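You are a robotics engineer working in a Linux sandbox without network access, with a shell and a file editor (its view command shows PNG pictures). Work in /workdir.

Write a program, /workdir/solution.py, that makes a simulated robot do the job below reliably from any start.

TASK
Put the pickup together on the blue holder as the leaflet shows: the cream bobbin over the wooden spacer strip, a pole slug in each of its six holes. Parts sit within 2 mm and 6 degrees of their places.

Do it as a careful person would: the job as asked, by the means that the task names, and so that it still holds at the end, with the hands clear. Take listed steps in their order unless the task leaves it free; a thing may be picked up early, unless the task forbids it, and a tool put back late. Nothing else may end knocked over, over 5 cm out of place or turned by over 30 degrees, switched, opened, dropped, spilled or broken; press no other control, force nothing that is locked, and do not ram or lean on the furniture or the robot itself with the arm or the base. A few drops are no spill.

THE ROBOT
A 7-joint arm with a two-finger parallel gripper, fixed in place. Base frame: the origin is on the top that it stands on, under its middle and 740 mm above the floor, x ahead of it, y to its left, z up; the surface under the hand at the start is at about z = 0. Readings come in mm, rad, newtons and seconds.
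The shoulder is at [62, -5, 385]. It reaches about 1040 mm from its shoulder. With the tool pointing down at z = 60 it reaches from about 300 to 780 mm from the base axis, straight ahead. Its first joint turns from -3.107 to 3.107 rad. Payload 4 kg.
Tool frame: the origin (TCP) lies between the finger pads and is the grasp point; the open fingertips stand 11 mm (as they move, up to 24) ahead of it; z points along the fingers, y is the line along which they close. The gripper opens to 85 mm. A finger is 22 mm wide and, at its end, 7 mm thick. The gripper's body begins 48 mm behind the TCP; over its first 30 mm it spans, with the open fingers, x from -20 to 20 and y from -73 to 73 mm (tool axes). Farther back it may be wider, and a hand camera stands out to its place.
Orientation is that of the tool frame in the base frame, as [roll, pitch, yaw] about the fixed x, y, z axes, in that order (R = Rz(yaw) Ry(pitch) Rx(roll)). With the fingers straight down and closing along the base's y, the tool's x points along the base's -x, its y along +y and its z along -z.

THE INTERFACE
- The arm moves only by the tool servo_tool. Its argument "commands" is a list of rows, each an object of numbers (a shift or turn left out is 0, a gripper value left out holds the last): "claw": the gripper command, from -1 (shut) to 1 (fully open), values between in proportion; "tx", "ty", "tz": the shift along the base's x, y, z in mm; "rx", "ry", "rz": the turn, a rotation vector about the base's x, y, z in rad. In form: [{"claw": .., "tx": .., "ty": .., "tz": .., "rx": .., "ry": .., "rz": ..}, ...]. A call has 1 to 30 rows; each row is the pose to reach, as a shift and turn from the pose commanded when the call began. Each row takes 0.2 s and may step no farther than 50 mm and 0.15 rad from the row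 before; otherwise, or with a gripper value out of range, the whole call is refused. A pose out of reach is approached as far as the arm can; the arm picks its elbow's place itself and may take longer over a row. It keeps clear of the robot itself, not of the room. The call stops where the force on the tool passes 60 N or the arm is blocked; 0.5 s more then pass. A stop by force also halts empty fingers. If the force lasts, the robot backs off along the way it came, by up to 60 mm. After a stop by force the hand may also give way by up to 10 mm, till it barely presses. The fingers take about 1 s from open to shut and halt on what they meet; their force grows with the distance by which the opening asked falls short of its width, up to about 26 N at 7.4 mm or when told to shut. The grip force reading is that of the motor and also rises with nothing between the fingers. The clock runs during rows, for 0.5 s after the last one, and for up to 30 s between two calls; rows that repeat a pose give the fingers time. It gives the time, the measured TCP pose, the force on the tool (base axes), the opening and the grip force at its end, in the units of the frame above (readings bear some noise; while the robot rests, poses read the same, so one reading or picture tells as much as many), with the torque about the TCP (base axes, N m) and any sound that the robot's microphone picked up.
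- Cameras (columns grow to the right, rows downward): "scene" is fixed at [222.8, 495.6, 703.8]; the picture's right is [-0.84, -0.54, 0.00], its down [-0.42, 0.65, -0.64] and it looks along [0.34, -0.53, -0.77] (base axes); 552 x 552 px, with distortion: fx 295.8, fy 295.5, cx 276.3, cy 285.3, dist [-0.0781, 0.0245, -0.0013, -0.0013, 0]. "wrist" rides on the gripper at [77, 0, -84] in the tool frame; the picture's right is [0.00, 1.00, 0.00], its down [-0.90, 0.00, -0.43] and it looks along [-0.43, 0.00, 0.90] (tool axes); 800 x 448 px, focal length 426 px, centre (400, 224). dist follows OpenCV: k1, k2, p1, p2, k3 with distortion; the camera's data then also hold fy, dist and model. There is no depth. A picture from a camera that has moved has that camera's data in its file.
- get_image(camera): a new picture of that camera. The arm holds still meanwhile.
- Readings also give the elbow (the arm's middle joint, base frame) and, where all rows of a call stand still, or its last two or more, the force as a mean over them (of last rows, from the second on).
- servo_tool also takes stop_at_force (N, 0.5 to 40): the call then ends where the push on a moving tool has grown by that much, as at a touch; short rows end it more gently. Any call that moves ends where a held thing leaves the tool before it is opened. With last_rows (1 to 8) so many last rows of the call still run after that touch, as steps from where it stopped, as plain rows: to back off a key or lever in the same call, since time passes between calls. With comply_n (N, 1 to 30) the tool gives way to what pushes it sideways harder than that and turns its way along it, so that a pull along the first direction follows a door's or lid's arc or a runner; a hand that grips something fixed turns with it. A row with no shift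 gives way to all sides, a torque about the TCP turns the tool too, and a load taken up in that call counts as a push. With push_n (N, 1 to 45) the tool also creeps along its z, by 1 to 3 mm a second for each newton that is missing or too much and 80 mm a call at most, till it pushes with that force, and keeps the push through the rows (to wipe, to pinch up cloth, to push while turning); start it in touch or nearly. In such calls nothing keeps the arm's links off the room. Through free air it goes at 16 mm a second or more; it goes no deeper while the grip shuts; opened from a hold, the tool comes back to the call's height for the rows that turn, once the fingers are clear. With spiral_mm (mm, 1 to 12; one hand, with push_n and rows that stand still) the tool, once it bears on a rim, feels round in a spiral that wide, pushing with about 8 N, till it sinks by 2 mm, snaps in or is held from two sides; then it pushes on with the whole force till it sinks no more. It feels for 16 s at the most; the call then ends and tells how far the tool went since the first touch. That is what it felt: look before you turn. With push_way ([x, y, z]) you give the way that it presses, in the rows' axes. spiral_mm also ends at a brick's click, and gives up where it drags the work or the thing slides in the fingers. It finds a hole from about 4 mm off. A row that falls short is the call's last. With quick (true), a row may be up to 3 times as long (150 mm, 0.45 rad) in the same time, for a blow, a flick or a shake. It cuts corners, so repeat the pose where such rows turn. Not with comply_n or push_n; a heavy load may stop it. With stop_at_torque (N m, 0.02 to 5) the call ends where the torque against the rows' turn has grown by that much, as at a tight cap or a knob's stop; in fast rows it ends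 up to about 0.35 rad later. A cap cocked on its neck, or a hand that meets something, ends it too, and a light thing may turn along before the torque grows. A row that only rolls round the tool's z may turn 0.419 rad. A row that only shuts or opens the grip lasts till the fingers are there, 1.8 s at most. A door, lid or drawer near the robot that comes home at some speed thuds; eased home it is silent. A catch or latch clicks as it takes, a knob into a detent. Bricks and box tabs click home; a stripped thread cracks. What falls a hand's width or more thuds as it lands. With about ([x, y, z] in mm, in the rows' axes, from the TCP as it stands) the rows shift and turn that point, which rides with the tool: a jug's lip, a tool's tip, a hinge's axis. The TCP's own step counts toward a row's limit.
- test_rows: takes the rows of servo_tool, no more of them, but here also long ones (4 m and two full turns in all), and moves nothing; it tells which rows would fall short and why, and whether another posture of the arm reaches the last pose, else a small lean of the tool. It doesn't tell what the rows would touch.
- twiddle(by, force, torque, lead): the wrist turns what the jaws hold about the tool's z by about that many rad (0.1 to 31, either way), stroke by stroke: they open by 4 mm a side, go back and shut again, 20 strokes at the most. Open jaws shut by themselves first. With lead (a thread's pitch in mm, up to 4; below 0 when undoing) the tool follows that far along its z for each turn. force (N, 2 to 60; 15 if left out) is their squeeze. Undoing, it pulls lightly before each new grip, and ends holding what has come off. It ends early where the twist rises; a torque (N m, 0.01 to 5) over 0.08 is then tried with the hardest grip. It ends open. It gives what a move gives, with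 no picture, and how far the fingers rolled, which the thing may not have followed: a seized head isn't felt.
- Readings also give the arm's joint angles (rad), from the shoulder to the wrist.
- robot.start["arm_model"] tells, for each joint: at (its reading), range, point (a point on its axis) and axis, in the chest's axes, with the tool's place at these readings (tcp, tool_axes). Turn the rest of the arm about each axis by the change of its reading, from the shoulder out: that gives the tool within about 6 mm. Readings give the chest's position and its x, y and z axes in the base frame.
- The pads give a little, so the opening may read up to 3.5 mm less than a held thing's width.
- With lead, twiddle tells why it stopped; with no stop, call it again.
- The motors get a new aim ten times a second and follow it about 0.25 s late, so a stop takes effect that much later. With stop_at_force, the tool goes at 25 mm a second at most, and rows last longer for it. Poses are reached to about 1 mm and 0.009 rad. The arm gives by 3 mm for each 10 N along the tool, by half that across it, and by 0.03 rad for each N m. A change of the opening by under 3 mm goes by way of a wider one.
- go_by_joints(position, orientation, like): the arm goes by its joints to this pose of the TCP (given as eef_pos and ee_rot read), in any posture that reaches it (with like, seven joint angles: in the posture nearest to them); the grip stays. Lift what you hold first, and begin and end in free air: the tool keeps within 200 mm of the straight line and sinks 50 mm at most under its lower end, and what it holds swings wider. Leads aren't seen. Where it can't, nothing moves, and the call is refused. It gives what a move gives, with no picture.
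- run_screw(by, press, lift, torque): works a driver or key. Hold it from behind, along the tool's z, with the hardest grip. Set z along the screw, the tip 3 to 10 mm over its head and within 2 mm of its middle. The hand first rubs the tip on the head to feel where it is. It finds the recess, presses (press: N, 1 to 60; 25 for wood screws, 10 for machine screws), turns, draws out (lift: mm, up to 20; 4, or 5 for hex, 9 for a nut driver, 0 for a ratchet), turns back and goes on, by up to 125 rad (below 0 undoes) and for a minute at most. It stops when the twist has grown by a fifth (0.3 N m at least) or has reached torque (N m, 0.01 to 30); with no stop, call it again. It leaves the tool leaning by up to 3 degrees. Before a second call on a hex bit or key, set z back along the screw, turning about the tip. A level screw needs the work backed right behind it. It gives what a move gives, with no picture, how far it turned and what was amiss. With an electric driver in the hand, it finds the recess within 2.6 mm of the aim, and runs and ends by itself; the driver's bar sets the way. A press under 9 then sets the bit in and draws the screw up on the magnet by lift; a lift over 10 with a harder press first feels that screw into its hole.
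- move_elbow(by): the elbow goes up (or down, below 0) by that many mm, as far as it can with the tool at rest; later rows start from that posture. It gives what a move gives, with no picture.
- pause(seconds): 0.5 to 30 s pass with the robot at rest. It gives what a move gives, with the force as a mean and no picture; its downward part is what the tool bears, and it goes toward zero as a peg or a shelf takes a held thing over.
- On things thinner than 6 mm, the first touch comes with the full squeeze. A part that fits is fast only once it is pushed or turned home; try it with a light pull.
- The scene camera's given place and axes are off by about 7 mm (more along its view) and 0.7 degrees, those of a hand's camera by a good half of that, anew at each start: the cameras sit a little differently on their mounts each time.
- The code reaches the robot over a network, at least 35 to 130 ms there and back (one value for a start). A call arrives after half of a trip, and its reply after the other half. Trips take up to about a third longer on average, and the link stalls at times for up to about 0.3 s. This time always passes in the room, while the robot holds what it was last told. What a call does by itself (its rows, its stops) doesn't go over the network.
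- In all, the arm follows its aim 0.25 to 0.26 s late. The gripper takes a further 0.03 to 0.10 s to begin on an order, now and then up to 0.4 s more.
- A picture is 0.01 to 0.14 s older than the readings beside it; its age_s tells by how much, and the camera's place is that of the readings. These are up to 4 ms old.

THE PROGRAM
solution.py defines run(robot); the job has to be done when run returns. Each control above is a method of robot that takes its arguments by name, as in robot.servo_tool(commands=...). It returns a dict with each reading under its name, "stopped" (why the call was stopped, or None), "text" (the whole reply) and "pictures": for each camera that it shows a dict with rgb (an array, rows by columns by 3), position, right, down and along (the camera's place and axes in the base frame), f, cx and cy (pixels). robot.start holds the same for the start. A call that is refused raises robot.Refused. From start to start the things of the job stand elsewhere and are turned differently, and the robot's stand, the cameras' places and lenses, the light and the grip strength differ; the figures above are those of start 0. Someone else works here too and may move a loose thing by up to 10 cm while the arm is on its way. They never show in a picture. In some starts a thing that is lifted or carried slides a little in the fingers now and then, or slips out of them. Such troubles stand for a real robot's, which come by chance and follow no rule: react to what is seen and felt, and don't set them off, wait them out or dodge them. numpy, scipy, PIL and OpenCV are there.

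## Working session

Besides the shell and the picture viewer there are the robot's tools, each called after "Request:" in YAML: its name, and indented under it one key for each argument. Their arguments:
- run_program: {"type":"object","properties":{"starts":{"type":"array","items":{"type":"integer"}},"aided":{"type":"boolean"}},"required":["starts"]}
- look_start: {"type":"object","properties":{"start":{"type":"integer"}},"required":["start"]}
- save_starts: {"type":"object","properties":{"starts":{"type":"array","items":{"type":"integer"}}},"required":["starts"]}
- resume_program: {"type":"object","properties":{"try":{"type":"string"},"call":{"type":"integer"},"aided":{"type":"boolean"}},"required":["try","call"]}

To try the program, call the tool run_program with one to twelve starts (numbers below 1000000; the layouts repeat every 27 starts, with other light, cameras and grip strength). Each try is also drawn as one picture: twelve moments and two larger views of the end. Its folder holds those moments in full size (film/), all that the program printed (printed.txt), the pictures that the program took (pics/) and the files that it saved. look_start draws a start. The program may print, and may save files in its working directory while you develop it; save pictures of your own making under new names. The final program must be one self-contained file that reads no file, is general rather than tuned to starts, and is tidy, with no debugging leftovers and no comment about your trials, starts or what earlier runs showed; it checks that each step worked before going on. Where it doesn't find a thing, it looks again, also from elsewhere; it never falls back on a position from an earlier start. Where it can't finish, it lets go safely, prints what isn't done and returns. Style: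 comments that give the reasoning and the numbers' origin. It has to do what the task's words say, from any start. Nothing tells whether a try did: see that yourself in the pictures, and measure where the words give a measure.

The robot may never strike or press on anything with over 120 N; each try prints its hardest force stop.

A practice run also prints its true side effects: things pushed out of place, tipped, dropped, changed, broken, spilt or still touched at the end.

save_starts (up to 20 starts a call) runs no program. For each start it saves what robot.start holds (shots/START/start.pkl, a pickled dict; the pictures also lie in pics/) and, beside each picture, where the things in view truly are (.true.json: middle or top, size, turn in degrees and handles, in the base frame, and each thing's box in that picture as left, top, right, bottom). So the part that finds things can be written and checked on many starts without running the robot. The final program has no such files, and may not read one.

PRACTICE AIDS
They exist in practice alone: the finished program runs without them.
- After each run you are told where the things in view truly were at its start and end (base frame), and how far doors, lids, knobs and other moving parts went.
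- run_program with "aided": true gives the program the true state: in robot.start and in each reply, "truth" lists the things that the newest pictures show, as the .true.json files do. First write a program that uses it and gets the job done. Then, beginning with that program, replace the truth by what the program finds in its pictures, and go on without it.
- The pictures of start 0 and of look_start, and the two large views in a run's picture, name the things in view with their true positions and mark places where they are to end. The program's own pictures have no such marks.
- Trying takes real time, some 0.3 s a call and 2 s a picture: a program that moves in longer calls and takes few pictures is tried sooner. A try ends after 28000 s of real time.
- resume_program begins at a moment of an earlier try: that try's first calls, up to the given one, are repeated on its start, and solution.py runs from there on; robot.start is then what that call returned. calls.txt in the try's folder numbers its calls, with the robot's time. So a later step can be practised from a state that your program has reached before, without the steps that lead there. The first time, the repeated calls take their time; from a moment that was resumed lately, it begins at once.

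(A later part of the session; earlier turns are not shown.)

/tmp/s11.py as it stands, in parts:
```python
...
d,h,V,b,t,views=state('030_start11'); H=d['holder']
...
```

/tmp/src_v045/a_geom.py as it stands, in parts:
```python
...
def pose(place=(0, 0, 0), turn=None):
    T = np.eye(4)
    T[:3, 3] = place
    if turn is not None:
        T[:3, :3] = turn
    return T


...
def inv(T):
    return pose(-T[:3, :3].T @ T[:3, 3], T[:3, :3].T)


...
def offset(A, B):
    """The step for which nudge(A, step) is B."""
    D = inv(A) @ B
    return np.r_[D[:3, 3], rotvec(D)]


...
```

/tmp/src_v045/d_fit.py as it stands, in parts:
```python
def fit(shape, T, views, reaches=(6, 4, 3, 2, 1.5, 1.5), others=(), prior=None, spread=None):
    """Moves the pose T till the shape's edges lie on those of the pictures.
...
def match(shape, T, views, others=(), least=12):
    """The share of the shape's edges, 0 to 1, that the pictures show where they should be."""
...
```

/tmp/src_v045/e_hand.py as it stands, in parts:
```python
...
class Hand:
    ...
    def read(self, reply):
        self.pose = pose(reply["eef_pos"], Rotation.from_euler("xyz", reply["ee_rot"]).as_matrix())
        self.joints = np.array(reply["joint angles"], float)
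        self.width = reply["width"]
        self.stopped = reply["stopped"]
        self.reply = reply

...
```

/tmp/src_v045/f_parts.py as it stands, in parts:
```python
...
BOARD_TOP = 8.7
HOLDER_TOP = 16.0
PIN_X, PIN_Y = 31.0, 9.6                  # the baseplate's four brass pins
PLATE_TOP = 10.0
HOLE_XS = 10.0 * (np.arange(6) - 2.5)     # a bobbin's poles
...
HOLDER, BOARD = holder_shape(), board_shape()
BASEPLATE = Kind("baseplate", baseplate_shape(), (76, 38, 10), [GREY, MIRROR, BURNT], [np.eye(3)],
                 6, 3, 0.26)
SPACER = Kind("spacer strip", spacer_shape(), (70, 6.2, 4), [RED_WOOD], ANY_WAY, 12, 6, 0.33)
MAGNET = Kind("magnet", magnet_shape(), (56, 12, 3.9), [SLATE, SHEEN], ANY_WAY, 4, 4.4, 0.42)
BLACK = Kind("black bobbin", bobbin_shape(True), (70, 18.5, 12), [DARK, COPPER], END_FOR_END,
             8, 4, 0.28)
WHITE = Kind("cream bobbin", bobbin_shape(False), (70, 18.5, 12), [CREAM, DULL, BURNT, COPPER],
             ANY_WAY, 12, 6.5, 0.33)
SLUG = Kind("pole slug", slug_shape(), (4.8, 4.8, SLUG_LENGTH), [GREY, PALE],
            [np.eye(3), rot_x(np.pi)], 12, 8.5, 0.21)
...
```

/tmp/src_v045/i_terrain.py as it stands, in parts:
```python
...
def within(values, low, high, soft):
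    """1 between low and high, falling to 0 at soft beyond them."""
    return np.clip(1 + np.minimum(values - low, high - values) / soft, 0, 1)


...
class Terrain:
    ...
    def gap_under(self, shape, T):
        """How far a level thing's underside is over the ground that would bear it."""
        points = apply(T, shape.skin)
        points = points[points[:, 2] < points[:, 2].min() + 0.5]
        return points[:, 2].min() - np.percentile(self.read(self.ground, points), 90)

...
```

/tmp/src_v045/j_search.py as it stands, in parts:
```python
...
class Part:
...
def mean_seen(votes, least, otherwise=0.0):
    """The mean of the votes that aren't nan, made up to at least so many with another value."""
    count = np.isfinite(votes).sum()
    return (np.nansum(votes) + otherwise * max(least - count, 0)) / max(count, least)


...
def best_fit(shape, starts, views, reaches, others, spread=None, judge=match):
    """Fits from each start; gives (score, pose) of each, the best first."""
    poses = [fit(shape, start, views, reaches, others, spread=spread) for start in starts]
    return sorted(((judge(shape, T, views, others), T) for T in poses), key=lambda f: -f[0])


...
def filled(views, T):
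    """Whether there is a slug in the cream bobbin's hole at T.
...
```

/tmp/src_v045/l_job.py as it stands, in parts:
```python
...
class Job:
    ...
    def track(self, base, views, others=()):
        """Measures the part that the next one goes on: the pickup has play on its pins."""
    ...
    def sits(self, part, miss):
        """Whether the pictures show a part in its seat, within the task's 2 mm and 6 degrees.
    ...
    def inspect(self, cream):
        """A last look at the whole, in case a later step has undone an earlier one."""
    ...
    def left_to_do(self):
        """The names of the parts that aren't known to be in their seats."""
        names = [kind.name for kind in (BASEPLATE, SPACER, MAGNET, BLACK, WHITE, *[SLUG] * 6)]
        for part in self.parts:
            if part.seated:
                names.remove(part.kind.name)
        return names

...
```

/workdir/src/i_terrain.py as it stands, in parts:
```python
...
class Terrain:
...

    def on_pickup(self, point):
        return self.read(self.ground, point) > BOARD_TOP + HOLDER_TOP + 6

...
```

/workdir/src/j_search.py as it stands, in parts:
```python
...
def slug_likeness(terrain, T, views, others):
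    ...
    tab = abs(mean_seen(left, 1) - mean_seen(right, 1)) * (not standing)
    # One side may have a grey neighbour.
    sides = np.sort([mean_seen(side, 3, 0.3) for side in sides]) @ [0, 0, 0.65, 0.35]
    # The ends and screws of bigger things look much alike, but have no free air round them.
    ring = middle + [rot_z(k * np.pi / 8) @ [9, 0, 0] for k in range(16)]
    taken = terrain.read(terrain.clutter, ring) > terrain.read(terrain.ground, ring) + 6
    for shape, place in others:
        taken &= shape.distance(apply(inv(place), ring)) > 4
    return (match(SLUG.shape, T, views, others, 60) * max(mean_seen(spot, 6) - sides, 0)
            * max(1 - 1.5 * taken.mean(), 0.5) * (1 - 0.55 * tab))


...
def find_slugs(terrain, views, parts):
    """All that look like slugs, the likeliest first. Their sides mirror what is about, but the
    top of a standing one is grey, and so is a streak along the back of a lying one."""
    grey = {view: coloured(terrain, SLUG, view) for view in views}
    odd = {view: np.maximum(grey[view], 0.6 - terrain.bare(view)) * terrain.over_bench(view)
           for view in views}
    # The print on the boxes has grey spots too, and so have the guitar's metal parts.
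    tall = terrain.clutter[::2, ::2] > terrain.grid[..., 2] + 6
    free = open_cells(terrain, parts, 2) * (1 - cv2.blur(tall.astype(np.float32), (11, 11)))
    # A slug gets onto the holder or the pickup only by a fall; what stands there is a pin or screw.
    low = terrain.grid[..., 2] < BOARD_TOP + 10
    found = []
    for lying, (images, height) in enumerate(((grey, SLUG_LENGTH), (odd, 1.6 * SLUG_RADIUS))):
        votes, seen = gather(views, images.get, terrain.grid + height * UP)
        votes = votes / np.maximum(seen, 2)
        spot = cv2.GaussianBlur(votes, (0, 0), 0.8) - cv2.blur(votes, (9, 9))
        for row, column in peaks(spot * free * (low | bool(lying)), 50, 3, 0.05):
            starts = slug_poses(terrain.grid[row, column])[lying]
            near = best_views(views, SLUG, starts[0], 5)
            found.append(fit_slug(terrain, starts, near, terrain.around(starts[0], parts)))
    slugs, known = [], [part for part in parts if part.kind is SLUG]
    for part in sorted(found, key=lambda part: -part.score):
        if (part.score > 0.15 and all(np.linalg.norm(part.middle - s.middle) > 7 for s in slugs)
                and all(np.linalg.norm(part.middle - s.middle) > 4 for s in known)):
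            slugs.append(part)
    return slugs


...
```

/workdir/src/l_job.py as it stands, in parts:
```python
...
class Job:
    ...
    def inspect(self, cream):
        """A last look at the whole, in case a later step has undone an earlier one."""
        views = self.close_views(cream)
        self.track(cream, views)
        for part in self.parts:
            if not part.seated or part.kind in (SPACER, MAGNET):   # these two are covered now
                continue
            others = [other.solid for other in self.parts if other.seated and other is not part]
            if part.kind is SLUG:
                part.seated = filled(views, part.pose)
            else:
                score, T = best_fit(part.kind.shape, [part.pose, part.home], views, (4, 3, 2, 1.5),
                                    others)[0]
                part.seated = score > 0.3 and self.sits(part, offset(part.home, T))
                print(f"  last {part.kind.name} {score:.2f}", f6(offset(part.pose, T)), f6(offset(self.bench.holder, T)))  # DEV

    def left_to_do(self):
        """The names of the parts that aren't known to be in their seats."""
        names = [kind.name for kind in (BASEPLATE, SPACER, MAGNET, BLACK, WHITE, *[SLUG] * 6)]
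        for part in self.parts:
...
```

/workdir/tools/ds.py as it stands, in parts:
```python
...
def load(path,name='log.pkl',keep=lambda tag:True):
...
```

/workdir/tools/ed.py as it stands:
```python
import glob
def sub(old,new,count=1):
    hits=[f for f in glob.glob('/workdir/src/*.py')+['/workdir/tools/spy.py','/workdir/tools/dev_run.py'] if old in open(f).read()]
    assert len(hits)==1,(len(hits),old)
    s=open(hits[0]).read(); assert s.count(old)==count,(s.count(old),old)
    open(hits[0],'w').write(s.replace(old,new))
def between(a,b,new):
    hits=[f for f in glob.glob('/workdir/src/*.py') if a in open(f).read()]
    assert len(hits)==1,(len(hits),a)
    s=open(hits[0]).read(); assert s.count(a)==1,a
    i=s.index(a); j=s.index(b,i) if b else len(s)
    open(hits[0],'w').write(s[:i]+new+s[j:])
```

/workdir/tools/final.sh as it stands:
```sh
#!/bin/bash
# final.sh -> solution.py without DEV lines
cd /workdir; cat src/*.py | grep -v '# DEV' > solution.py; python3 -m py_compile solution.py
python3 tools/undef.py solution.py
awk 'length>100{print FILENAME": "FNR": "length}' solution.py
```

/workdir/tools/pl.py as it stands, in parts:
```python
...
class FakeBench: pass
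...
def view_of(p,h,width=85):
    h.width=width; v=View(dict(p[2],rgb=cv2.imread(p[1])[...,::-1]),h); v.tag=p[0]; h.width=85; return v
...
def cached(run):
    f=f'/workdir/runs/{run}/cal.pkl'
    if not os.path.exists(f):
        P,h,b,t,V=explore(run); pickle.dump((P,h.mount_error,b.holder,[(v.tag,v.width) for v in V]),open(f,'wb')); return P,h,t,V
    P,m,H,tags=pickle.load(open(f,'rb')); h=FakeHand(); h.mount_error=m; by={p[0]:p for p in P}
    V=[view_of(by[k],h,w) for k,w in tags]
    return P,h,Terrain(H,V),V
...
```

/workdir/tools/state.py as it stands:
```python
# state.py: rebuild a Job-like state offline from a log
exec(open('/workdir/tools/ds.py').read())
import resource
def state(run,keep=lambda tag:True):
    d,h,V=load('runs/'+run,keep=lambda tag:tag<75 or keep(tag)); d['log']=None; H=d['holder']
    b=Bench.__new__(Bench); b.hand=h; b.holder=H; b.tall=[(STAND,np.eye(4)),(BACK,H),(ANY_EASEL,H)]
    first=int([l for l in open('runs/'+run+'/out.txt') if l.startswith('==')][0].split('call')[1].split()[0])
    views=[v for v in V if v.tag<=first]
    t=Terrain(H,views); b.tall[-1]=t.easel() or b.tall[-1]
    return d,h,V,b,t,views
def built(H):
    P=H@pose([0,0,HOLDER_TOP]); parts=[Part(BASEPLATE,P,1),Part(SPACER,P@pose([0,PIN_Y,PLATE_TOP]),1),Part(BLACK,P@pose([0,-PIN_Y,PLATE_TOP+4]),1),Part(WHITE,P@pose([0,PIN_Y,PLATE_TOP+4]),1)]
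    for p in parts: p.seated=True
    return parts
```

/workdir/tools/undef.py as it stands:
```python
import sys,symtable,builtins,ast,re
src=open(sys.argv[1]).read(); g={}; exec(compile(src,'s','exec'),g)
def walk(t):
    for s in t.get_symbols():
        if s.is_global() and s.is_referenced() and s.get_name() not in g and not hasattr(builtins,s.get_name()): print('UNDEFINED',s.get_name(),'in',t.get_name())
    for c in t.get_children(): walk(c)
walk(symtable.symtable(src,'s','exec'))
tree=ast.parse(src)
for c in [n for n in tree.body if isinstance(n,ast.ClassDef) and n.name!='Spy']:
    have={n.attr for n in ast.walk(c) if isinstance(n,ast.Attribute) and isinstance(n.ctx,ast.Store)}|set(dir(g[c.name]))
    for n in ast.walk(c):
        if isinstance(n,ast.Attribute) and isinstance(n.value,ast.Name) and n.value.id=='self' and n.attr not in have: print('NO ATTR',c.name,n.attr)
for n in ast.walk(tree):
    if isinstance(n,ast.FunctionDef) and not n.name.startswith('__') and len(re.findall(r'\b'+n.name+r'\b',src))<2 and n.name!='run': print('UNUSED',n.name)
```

```bash
sleep 20; pgrep -fc evf.py; sort /tmp/f1.txt /tmp/f2.txt | cut -c1-260
```

```text
0
032_start108 20 | 0.21>0.10 L[-45,0,17] | 0.21>0.22 L[46,0,17] | 0.20>0.00 S[45,-66,7] | 0.17>0.14 L[20,-11,46]
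032_start109 18 | 0.52>0.00 S[10,48,7] | 0.23>0.24 L[54,23,15] | 0.20>0.25 L[54,-23,15]
032_start110 24 | 0.40>0.25 L[-43,4,17] | 0.39>0.05 L[-29,-18,28] | 0.28>0.26 L[45,0,16] | 0.26>0.01 L[20,-19,28] | 0.25>0.04 L[54,25,14] | 0.23>0.09 L[-44,-5,17] | 0.18>0.04 L[30,16,26] | 0.17>0.15 L[18,-11,46]
032_start111 21 | 0.30>0.04 L[-43,-4,18] | 0.26>0.26 L[54,23,15] | 0.24>0.17 L[54,-23,14] | 0.23>0.16 L[45,-1,16] | 0.19>0.07 L[90,0,2]
032_start112 27 | 0.25>0.17 L[0,-10,46] | 0.25>0.17 L[10,-10,46] | 0.25>0.02 L[47,-5,17] | 0.23>0.19 L[-19,-10,46] | 0.21>0.16 L[20,-10,46] | 0.16>0.10 L[47,4,18] | 0.15>0.26 L[54,-23,13]
032_start113 16 | 0.18>0.08 L[43,-1,18] | 0.16>0.04 L[-44,4,18]
032_start114 21 | 0.40>0.00 S[-42,-47,7] | 0.32>0.00 S[67,50,7] | 0.19>0.03 L[-45,-1,17]
032_start115 18 | 0.70>0.00 S[18,81,7] | 0.49>0.26 L[-41,4,18] | 0.27>0.29 L[-43,-5,18] | 0.26>0.22 L[54,-23,14] | 0.21>0.34 L[45,-1,16] | 0.17>0.09 L[-32,16,27] | 0.15>0.00 L[-58,-11,18]
032_start116 21 | 0.33>0.00 S[-29,-81,7] | 0.21>0.02 L[-45,-1,16] | 0.16>0.10 L[-23,9,41] | 0.16>0.00 S[80,10,7]
033_start117 16 | 0.29>0.33 L[46,0,16] | 0.25>0.39 L[-42,-5,18] | 0.20>0.18 L[54,-23,14] | 0.20>0.10 L[-34,-7,44] | 0.19>0.24 L[10,-9,42] | 0.18>0.23 L[54,23,14]
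033_start118 18 | 0.30>0.00 L[-40,-4,18] | 0.22>0.23 L[45,1,16] | 0.21>0.15 L[53,20,15]
033_start119 19 | 0.26>0.36 L[45,0,17] | 0.25>0.07 L[-40,-5,17] | 0.21>0.00 L[51,-24,13] | 0.19>0.16 L[19,-10,46] | 0.18>0.19 L[-10,-10,46] | 0.17>0.17 L[10,-10,44] | 0.17>0.19 L[0,-10,44] | 0.16>0.10 L[92,1,3] | 0.16>0.18 L[-20,-12,48]
033_start120 18 | 0.36>0.15 L[-42,-4,17] | 0.17>0.08 L[-29,-10,46] | 0.15>0.22 L[-10,-10,42]
033_start121 21 | 0.38>0.13 L[-40,4,17] | 0.25>0.17 L[-42,-5,18] | 0.25>0.24 L[54,23,15] | 0.23>0.24 L[54,-23,14] | 0.23>0.32 L[46,0,16] | 0.18>0.00 S[14,-78,7]
033_start122 18 | 0.20>0.22 L[-2,-12,48] | 0.20>0.29 L[45,1,17] | 0.16>0.05 L[-35,-10,44] | 0.15>0.17 L[53,23,15]
033_start123 19 | 0.23>0.15 L[46,-1,15] | 0.21>0.04 L[-43,-5,18] | 0.17>0.26 L[54,23,15]
033_start124 19 | 0.29>0.02 L[45,-5,20] | 0.26>0.09 L[40,4,19] | 0.24>0.03 L[-43,-4,20] | 0.22>0.23 L[12,3,42] | 0.20>0.00 L[-35,-16,27]
033_start125 17 | 0.27>0.09 L[53,25,15] | 0.24>0.16 L[44,0,17] | 0.19>0.06 L[-41,5,19] | 0.18>0.16 L[19,-10,46] | 0.17>0.15 L[-21,-10,46]
034_start126 21 | 0.29>0.18 L[9,-11,41] | 0.27>0.05 L[44,-1,15] | 0.20>0.19 L[-21,-10,48] | 0.20>0.17 L[18,-10,46] | 0.20>0.21 L[-11,-10,48] | 0.19>0.00 S[-55,26,7] | 0.17>0.04 L[-45,-1,17]
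034_start127 17 | 0.34>0.12 L[-41,-5,19] | 0.24>0.19 L[44,-1,19] | 0.23>0.23 L[54,22,15] | 0.22>0.04 L[54,-23,14]
034_start128 18 | 0.25>0.17 L[-42,-5,17]
034_start129 19 | 0.40>0.00 L[-44,-4,17] | 0.29>0.02 L[-45,-2,19] | 0.24>0.45 L[45,0,16] | 0.17>0.22 L[-1,-10,43] | 0.17>0.22 L[-11,-10,43]
034_start130 18 | 0.21>0.14 L[-41,-5,18] | 0.21>0.25 L[54,-23,14] | 0.19>0.07 L[45,-1,17] | 0.17>0.24 L[-10,-10,42] | 0.17>0.18 L[-20,-11,43] | 0.15>0.21 L[19,-10,42]
034_start131 19 | 0.27>0.32 L[53,-22,15] | 0.23>0.21 L[-45,0,16] | 0.17>0.24 L[-11,-10,42]
034_start132 20 | 0.53>0.21 L[-41,4,17] | 0.26>0.22 L[46,-1,16] | 0.25>0.29 L[-42,-5,18] | 0.17>0.26 L[10,-10,42] | 0.16>0.19 L[54,-23,15] | 0.15>0.22 L[87,-4,3]
034_start133 18 | 0.33>0.19 L[-33,-4,27] | 0.30>0.32 L[-41,-4,18] | 0.28>0.16 L[45,1,17] | 0.25>0.00 S[15,-66,7] | 0.19>0.22 L[9,-11,48] | 0.16>0.23 L[-1,-11,48]
034_start134 20 | 0.26>0.16 L[-43,4,18] | 0.21>0.38 L[44,0,17] | 0.16>0.13 L[2,-13,46] | 0.16>0.19 L[9,-10,46]
042_start1011 25 | 0.31>0.26 L[-42,5,18] | 0.31>0.08 L[-33,16,28] | 0.20>0.18 L[46,1,16] | 0.18>0.10 L[19,-10,46] | 0.16>0.17 L[9,-10,46] | 0.15>0.19 L[-20,-9,42]
042_start1014 17
042_start204 17 | 0.24>0.23 L[-41,4,17] | 0.23>0.13 L[45,-3,18] | 0.19>0.17 L[87,-4,3] | 0.18>0.19 L[53,-23,15] | 0.16>0.07 L[54,23,14] | 0.16>0.15 L[19,-11,46]
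042_start255 18 | 0.37>0.16 L[-42,4,18] | 0.30>0.15 L[-34,12,29]
042_start280 18 | 0.28>0.06 L[-41,4,17] | 0.23>0.00 L[57,-22,2] | 0.20>0.34 L[53,-22,16] | 0.18>0.07 L[44,-7,18] | 0.16>0.12 L[16,-9,46]
042_start289 21 | 0.33>0.30 L[54,23,15] | 0.24>0.05 L[-42,-4,18] | 0.22>0.27 L[54,-23,14] | 0.20>0.09 L[19,-10,41] | 0.18>0.24 L[45,0,17]
042_start296 21 | 0.44>0.05 L[-43,-4,17] | 0.32>0.00 L[-33,-12,25] | 0.18>0.24 L[46,0,16] | 0.15>0.06 L[30,13,41]
043_start127 21 | 0.35>0.17 L[-43,-5,18] | 0.28>0.16 L[45,0,18]
043_start131 18 | 0.37>0.20 L[-41,-4,18] | 0.27>0.08 L[45,-2,17] | 0.19>0.24 L[-1,-10,42] | 0.18>0.21 L[9,-10,43] | 0.17>0.18 L[-11,-10,46]
043_start233 21 | 0.27>0.28 L[54,23,15] | 0.19>0.15 L[45,7,18] | 0.18>0.37 L[53,-22,15] | 0.17>0.15 L[19,-10,43]
043_start237 19 | 0.31>0.00 L[40,-3,17] | 0.25>0.31 L[-40,-5,18] | 0.19>0.18 L[0,-11,43] | 0.19>0.17 L[9,-10,46] | 0.16>0.20 L[20,-11,42] | 0.16>0.21 L[-40,4,17]
043_start262 18 | 0.28>0.12 L[-45,0,17] | 0.26>0.28 L[54,23,15] | 0.20>0.22 L[54,-23,14] | 0.16>0.28 L[10,-10,42]
043_start288 21 | 0.32>0.18 L[44,6,17] | 0.28>0.34 L[53,-22,16] | 0.20>0.38 L[53,23,16] | 0.18>0.17 L[19,-12,43] | 0.18>0.18 L[-21,-12,46] | 0.18>0.16 L[-1,-12,46] | 0.17>0.19 L[-11,-12,46] | 0.17>0.16 L[9,-12,43]
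043_start289 21 | 0.42>0.07 L[-41,5,17] | 0.34>0.03 L[-43,-5,18] | 0.28>0.47 L[45,0,16] | 0.22>0.17 L[53,-20,15] | 0.17>0.00 L[36,8,20] | 0.15>0.15 L[53,23,15]
043_start296 13 | 0.20>0.03 L[-43,-5,17] | 0.18>0.18 L[53,-25,15] | 0.15>0.13 L[-9,-13,44]
044_start229 26 | 0.40>0.28 L[-43,-5,17] | 0.25>0.11 L[-44,4,18] | 0.19>0.11 L[45,0,16] | 0.18>0.00 S[15,-47,7] | 0.16>0.15 L[18,-9,48]
044_start238 18 | 0.15>0.19 L[20,-10,42] | 0.15>0.10 L[45,0,17]
044_start242 18 | 0.22>0.24 L[53,-23,15] | 0.21>0.14 L[44,-7,17] | 0.21>0.13 L[18,-10,46] | 0.20>0.01 L[-46,-6,17] | 0.16>0.13 L[-21,-11,48]
044_start268 17 | 0.17>0.04 L[47,-4,18]
044_start293 25 | 0.26>0.20 L[-45,0,17] | 0.17>0.15 L[19,-10,44]
044_start297 17 | 0.20>0.38 L[53,-22,16] | 0.17>0.18 L[44,7,19] | 0.16>0.23 L[19,-9,43]
```

```bash
cd /workdir && cat > /tmp/t.py <<'E'
import pickle,glob,numpy as np,sys
for f in sorted(glob.glob('/workdir/runs/*/log.pkl')):
    try: d=pickle.load(open(f,'rb'))
    except Exception as e: continue
    H=d.get('holder')
    if H is None: continue
    seen={}
    for l in d['log']:
        if l.get('width',0)<60 or not l.get('truth'): continue
        for x in l['truth']:
            if x['name']=='pole slug':
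                c=np.linalg.inv(H)@np.r_[x['centre'],1]
                if c[2]>14 and (x['tilt']%180>15 and x['tilt']%180<165 or abs(c[1]-9.6)>3 or abs(c[2]-37)>3):
                    seen.setdefault(tuple((c[:3]/4).round().astype(int)),[]).append((l['tag'],c[:3].round().tolist(),x['tilt']))
    for k,v in seen.items(): print(f.split('/')[-2],v[0],len(v),v[-1][0],flush=True)
E
timeout 550 python3 /tmp/t.py
```

```text
Traceback (most recent call last):
  File "/tmp/t.py", line 5, in <module>
    H=d.get('holder')
      ^^^^^
AttributeError: 'list' object has no attribute 'get'
```

```bash
cd /workdir && sed -i "s/    H=d.get('holder')/    H=d.get('holder') if isinstance(d,dict) else None/" /tmp/t.py && timeout 550 python3 /tmp/t.py
```

```text
(no output)
```

```bash
cd /workdir && cat > /tmp/t.py <<'E'
import pickle,glob,numpy as np,sys,collections
n=0; seat=0; lying=0; odd=0
for f in sorted(glob.glob('/workdir/runs/*/log.pkl')):
    try: d=pickle.load(open(f,'rb'))
    except Exception as e: continue
    H=d.get('holder') if isinstance(d,dict) else None
    if H is None: continue
    n+=1; S=set(); L=set()
    for l in d['log']:
        if l.get('width',0)<60 or not l.get('truth'): continue
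        for x in l['truth']:
            if x['name']=='pole slug':
                c=np.linalg.inv(H)@np.r_[x['centre'],1]
                if c[2]>14:
                    if x['tilt']%180<=15 or x['tilt']%180>=165:
                        S.add(round((c[0]+25)/10))
                        if abs(c[1]-9.6)>3 or abs(c[2]-36.5)>3: odd+=1
                    else: print(f,l['tag'],c.round(),x['tilt'])
                elif 15<x['tilt']%180<165: L.add(tuple((c[:2]/15).round()))
    seat+=len(S); lying+=len(L)
print(n,'logs; seated slugs',seat,'odd',odd,'lying places on bench/board',lying)
E
timeout 550 python3 /tmp/t.py; cat runs/*/out.txt | grep -c "^pole slug: .*\(slipped\|left the tool\)"; cat runs/*/out.txt | grep  "^pole slug: " | cut -c1-50 | sed 's/row [0-9]*/row N/' | sort | uniq -c
```

```text
96 logs; seated slugs 450 odd 0 lying places on bench/board 96
19
     13 pole slug: it didn't go in
      4 pole slug: it isn't under the fingers
      3 pole slug: it slipped out of the fingers
     10 pole slug: it wasn't found
     15 pole slug: no way was found to take the pole slug
      7 pole slug: stopped in row N: the held thing left 
      9 pole slug: stopped in row N: the held thing left t
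     39 pole slug: the cream bobbin isn't seen where it wa
     32 pole slug: the fingers didn't get it
      3 pole slug: the fingers didn't get the pole slug
      1 pole slug: the fingers feel nothing there
     23 pole slug: the fingers have no room at it
      4 pole slug: the fingers met something beside it
      2 pole slug: the fingers met something beside the po
```

```bash
cd /workdir && python3 - <<'E'
import sys; sys.path.insert(0,'tools')
from ed import *
sub('''    return (match(SLUG.shape, T, views, others, 60) * max(mean_seen(spot, 6) - sides, 0)
            * max(1 - 1.5 * taken.mean(), 0.5) * (1 - 0.55 * tab))
''','''    # The baseplate's feet, the screw heads and the holder's bevel look like lying slugs too, but
    # most fits to them lie 2 to 4 mm too deep for a thing that rests there.
    trust = 1.0
    if terrain.on_holder(middle):
        trust = 0.7 * within(terrain.gap_under(SLUG.shape, T), -1, 1.5, 1)
    return (match(SLUG.shape, T, views, others, 60) * max(mean_seen(spot, 6) - sides, 0)
            * max(1 - 1.5 * taken.mean(), 0.5) * (1 - 0.55 * tab) * trust)
''')
sub('''    def on_pickup(self, point):
''','''    def on_holder(self, points):
        return self.read(self.ground, points) > BOARD_TOP + HOLDER_TOP / 2

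    def on_pickup(self, point):
''')
sub('''    low = terrain.grid[..., 2] < BOARD_TOP + 10
''','''    low = ~terrain.on_holder(terrain.grid)
''')
sub('''        self.track(cream, views)
        for part in self.parts:
            if not part.seated or part.kind in (SPACER, MAGNET):   # these two are covered now
                continue
            others = [other.solid for other in self.parts if other.seated and other is not part]
            if part.kind is SLUG:
                part.seated = filled(views, part.pose)
            else:
                score, T = best_fit(part.kind.shape, [part.pose, part.home], views, (4, 3, 2, 1.5),
                                    others)[0]
                part.seated = score > 0.3 and self.sits(part, offset(part.home, T))
                print(f"  last {part.kind.name} {score:.2f}", f6(offset(part.pose, T)), f6(offset(self.bench.holder, T)))  # DEV
''','''        self.track(cream, views)
        seated = [part for part in self.parts if part.seated]
        # The holder stands loose on the board, and the parts' places go with it.
        holder = fit(HOLDER, self.bench.holder, views, others=[part.solid for part in seated],
                     spread=[2, 2, 0.02, 1e-4, 1e-4, 0.02])
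        print("  last holder", f6(offset(self.bench.holder, holder)))  # DEV
        for part in seated:
            if part.kind is SLUG:
                part.seated = filled(views, part.pose)
            elif part.kind not in (SPACER, MAGNET):   # these two are covered now
                home = holder @ inv(self.bench.holder) @ part.home
                score, T = best_fit(part.kind.shape, [part.pose, home], views, (4, 3, 2, 1.5),
                                    [other.solid for other in seated if other is not part])[0]
                part.seated = score > 0.3 and self.sits(part, offset(home, T))
                print(f"  last {part.kind.name} {score:.2f}", f6(offset(part.pose, T)), f6(offset(holder, T)))  # DEV
''')
E
timeout 300 python3 /tmp/h3.py | tail -8
cat > tools/evi.py <<'E'
# evi.py runs... : the last look, offline
exec(open('/workdir/tools/pl.py').read())
cv2.setNumThreads(1)
def f6(o): return f'{o[:3].round(1)} {np.degrees(o[3:]).round(1)}'
for run in sys.argv[1:]:
    P,h,t,V=cached(run); H=t.holder; B=H@pose([0,0,HOLDER_TOP])
    parts=[Part(BASEPLATE,B,1),Part(SPACER,B@pose([0,PIN_Y,PLATE_TOP]),1),Part(BLACK,B@pose([0,-PIN_Y,PLATE_TOP+4]),1),Part(WHITE,B@pose([0,PIN_Y,PLATE_TOP+4]),1)]
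    parts+=[Part(SLUG,parts[3].pose@pose([x,0,0]),1) for x in HOLE_XS]
    for p in parts: p.seated=True; p.placed=True
    j=Job.__new__(Job); j.parts=parts; j.terrain=t; j.bench=FakeBench(); j.bench.holder=H
    j.close_views=lambda part:[view_of(p,h) for p in P[-3:]]
    print(run); j.inspect(parts[3]); print(j.left_to_do(),flush=True)
E
cat tools/lib.py; timeout 200 python3 tools/evi.py 045_start1022 045_start1023 045_start1018
```

```text
0.18 [  -1.7 -126.    -2.1] [702.  35.   7.] False
0.17 [141.2 219.4  -5.5] [ 357. -109.    3.] True
0.16 [-117.4  204.2   -3.2] [ 551. -281.    6.] False
0.15 [-106.2  184.2   -3.6] [ 557. -259.    5.] False
search
0.16 [128.8 220.4  -1.8] False [ 0. -0.  1.]
0.16 [-107.4  184.1   -4. ] False [-0. -0.  1.]
0.16 [-107.8  194.3   -4. ] False [-0.  0.  1.]
import glob,os
def source(upto='z'):
    return ''.join(open(f).read() for f in sorted(glob.glob(os.environ.get('SRC','/workdir/src')+'/*.py')) if f.split('/')[-1][0]<=upto)
045_start1022
  base 0.53 [-0.9 -0.5  0. ] [ 0.   0.  -0.4]
  last holder [-2.2 -0.1  0. ] [ 0.  -0.   0.5]
  last baseplate 0.64 [-1.1  0.4  0.6] [0.7 0.2 0.5] [ 0.2  0.  16.6] [ 0.7  0.2 -0.4]
  last black bobbin 0.56 [-0.8 -0.2 -0.2] [0.5 0.6 0.3] [  0.2 -10.2  29.8] [ 0.5  0.6 -0.6]
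  last cream bobbin 0.54 [-0.5  0.6  0.3] [ 2.7 -0.3  0.1] [ 0.9  9.8 30.3] [ 2.7 -0.3 -0.8]
['magnet']
045_start1023
  base 0.75 [-0.4  0.1  0. ] [-0.  -0.  -0.7]
  last holder [-0.4 -0.1  0. ] [ 0.  -0.  -0.1]
  last baseplate 0.67 [0.5 0.1 0.7] [-0.5 -0.1  0.5] [ 0.4  0.3 16.7] [-0.5 -0.1 -0. ]
  last black bobbin 0.61 [ 0.9 -0.3 -0.3] [ 0.6 -0.2  0.6] [ 0.7 -9.7 29.7] [ 0.6 -0.2  0.1]
  last cream bobbin 0.76 [ 0.  -0.1  0.1] [-0.7 -0.   0. ] [-0.   9.7 30.1] [-0.7 -0.  -0.5]
['magnet']
045_start1018
  base 0.53 [-0.8  0.1  0. ] [-0.  -0.  -0.1]
  last holder [-0.5  0.2  0. ] [ 0.  -0.  -0.1]
  last baseplate 0.66 [ 0.  -0.   1.2] [-0.9 -0.1  0.2] [-0.3 -0.1 17.2] [-0.9 -0.1  0.2]
  last black bobbin 0.55 [0.4 0.  0.5] [ 0.6 -0.1  0.1] [ 0.1 -9.7 30.5] [ 0.6 -0.1  0.2]
  last cream bobbin 0.70 [-0.2  0.2  1. ] [-0.   0.2 -0. ] [-0.5  9.7 31. ] [-0.   0.2  0. ]
['magnet']
```

```bash
cd /workdir && cat > /tmp/u.py <<'E'
import glob,re,numpy as np
tot=0
for f in sorted(glob.glob('/workdir/runs/0[34]*/out.txt')):
    L=open(f).read().split('\n'); last=None
    for i,l in enumerate(L):
        m=re.match(r'  refit (.*?) (\d\.\d+)>(\d\.\d+) .*lean (\S+) T:\[(.*?)\]',l)
        if m: last=(m,i)
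        if (l.startswith('  plan cost') or l.startswith('  drag')) and last:
            tot+=1; m=last[0]; e=np.linalg.norm([float(x) for x in m[5].split()])
            if e>5: print(f.split('/')[-2],last[1],m[1],m[2],m[3],'lean',m[4],m[5],l[:12])
print(tot)
E
python3 /tmp/u.py; R=$(ls runs | grep -E '^0(32|33|34|42|43|44)_'); A=$(echo "$R" | awk 'NR%2'); B=$(echo "$R" | awk 'NR%2==0')
(for r in $A; do timeout 100 python3 tools/evf.py $r; done > /tmp/f1.txt 2>&1 &) ; for r in $B; do timeout 100 python3 tools/evf.py $r; done > /tmp/f2.txt 2>&1; sleep 20; sort /tmp/f1.txt /tmp/f2.txt | grep '|'
```

```text
033_start122 127 pole slug 0.40 0.21 lean 90.0 -20.8   8.3  20.4   drag [ 12.
042_start233 255 pole slug 0.15 0.18 lean 0.0 -15.6  -8.1 -11.    plan cost 
043_start131 154 pole slug 0.38 0.30 lean 90.0 -20.8   1.6  19.5   drag [16.6
1006
Still running in the background as job /tmp/bash_jobs.1000/caa6132edbe2 (pid 10825).
```

```bash
sleep 15; pgrep -fc evf.py; sort /tmp/f1.txt /tmp/f2.txt | wc -l; sort /tmp/f1.txt /tmp/f2.txt | grep -E '\||Error' | cut -c1-200
```

```text
0
48
032_start108 20 | 0.20>0.00 S[45,-66,7]
032_start109 18 | 0.52>0.00 S[10,48,7]
032_start111 21 | 0.19>0.07 L[90,0,2]
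032_start112 27 | 0.18>0.12 L[0,-10,46] | 0.18>0.12 L[10,-10,46] | 0.16>0.13 L[-19,-10,46]
032_start114 21 | 0.40>0.00 S[-42,-47,7] | 0.32>0.00 S[67,50,7]
032_start115 18 | 0.70>0.00 S[18,81,7] | 0.15>0.00 L[-58,-11,18]
032_start116 21 | 0.33>0.00 S[-29,-81,7] | 0.16>0.00 S[80,10,7]
033_start119 19 | 0.16>0.10 L[92,1,3]
033_start121 21 | 0.18>0.00 S[14,-78,7]
033_start124 19 | 0.16>0.00 L[18,3,42]
033_start125 17 | 0.17>0.00 L[44,0,17]
034_start126 21 | 0.19>0.00 S[-55,26,7] | 0.19>0.08 L[8,-10,48]
034_start127 17 | 0.19>0.00 L[-45,0,17] | 0.17>0.04 L[44,-1,19]
034_start132 20 | 0.15>0.22 L[87,-4,3]
034_start133 18 | 0.25>0.00 S[15,-66,7] | 0.20>0.05 L[-45,5,20]
042_start1011 25 | 0.16>0.00 L[-45,1,18]
042_start204 17 | 0.19>0.17 L[87,-4,3]
042_start280 18 | 0.23>0.00 L[57,-22,2]
043_start127 21 | 0.20>0.01 L[45,6,19]
043_start289 21 | 0.20>0.00 L[45,0,16]
044_start229 26 | 0.18>0.00 S[15,-47,7]
044_start293 25 | 0.18>0.01 L[-45,4,18]
```

```bash
cd /workdir; R=$(ls runs | grep -E '^0(35|36|45)_' | grep -v 1014); A=$(echo "$R" | awk 'NR%2'); B=$(echo "$R" | awk 'NR%2==0')
(for r in $A; do timeout 100 python3 tools/evi.py $r; done > /tmp/i1.txt 2>&1 &) ; for r in $B; do timeout 100 python3 tools/evi.py $r; done > /tmp/i2.txt 2>&1; sleep 15; cat /tmp/i1.txt /tmp/i2.txt | grep -E '^\[' | sort | uniq -c; cat /tmp/i1.txt /tmp/i2.txt | grep -E 'holder|Error' | sort | cut -c1-70
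```

```text
     27 ['magnet']
  last holder [ 0.1 -0.1 -0. ] [0.  0.  0.1]
  last holder [ 0.1 -0.2  0. ] [-0.   0.  -0.1]
  last holder [-0.  0.  0.] [ 0.   0.  -0.1]
  last holder [-0.1  0.   0. ] [ 0.  0. -0.]
  last holder [-0.1  0.   0. ] [ 0. -0.  0.]
  last holder [-0.1  0.1  0. ] [-0.  0.  0.]
  last holder [-0.1  0.2  0. ] [ 0.  -0.  -0.1]
  last holder [-0.1 -0.   0. ] [ 0.  0. -0.]
  last holder [-0.1 -0.1  0. ] [ 0.   0.  -0.1]
  last holder [-0.1 -0.1  0. ] [ 0. -0. -0.]
  last holder [-0.1 -0.1  0. ] [-0. -0. -0.]
  last holder [-0.2 -0.1  0. ] [ 0. -0.  0.]
  last holder [-0.2 -0.1  0. ] [ 0. -0. -0.]
  last holder [-0.2 -0.1 -0. ] [ 0.  0. -0.]
  last holder [-0.2 -0.2  0. ] [ 0. -0. -0.]
  last holder [-0.3  0.   0. ] [-0.  0. -0.]
  last holder [-0.3  0.1  0. ] [ 0.  -0.  -0.1]
  last holder [-0.3 -0.2 -0. ] [-0.  0.  0.]
  last holder [-0.4 -0.1  0. ] [ 0.  -0.  -0.1]
  last holder [-0.5  0.1  0. ] [ 0.  -0.  -0.1]
  last holder [-0.5  0.2  0. ] [ 0.  -0.  -0.1]
  last holder [-2.2 -0.1  0. ] [ 0.  -0.   0.5]
  last holder [0.  0.2 0. ] [ 0. -0.  0.]
  last holder [0.  0.3 0. ] [ 0.  -0.   0.2]
  last holder [0. 0. 0.] [ 0. -0.  0.]
  last holder [0.3 0.4 0. ] [ 0.  -0.  -0.1]
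  last holder [0.6 0.  0. ] [0.  0.  0.3]
```

```bash
cd /workdir && tools/final.sh; cp solution.py /tmp/final_v046.py && rm -rf /tmp/src_v046 && cp -r src /tmp/src_v046 && md5sum solution.py && diff /tmp/final_v045.py solution.py
```

```text
UNDEFINED x in top
UNDEFINED out in top
UNDEFINED back in top
UNDEFINED sphere in top
UNDEFINED k in top
c042e9c038652528e542f2b0f152be6a  solution.py
1137a1138,1140
>     def on_holder(self, points):
>         return self.read(self.ground, points) > BOARD_TOP + HOLDER_TOP / 2
> 
1504a1508,1512
>     # The baseplate's feet, the screw heads and the holder's bevel look like lying slugs too, but
>     # most fits to them lie 2 to 4 mm too deep for a thing that rests there.
>     trust = 1.0
>     if terrain.on_holder(middle):
>         trust = 0.7 * within(terrain.gap_under(SLUG.shape, T), -1, 1.5, 1)
1506c1514
<             * max(1 - 1.5 * taken.mean(), 0.5) * (1 - 0.55 * tab))
---
>             * max(1 - 1.5 * taken.mean(), 0.5) * (1 - 0.55 * tab) * trust)
1531c1539
<     low = terrain.grid[..., 2] < BOARD_TOP + 10
---
>     low = ~terrain.on_holder(terrain.grid)
2436,2439c2444,2448
<         for part in self.parts:
<             if not part.seated or part.kind in (SPACER, MAGNET):   # these two are covered now
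<                 continue
<             others = [other.solid for other in self.parts if other.seated and other is not part]
---
>         seated = [part for part in self.parts if part.seated]
>         # The holder stands loose on the board, and the parts' places go with it.
>         holder = fit(HOLDER, self.bench.holder, views, others=[part.solid for part in seated],
>                      spread=[2, 2, 0.02, 1e-4, 1e-4, 0.02])
>         for part in seated:
2442,2445c2451,2455
<             else:
<                 score, T = best_fit(part.kind.shape, [part.pose, part.home], views, (4, 3, 2, 1.5),
<                                     others)[0]
<                 part.seated = score > 0.3 and self.sits(part, offset(part.home, T))
---
>             elif part.kind not in (SPACER, MAGNET):   # these two are covered now
>                 home = holder @ inv(self.bench.holder) @ part.home
>                 score, T = best_fit(part.kind.shape, [part.pose, home], views, (4, 3, 2, 1.5),
>                                     [other.solid for other in seated if other is not part])[0]
>                 part.seated = score > 0.3 and self.sits(part, offset(home, T))
```

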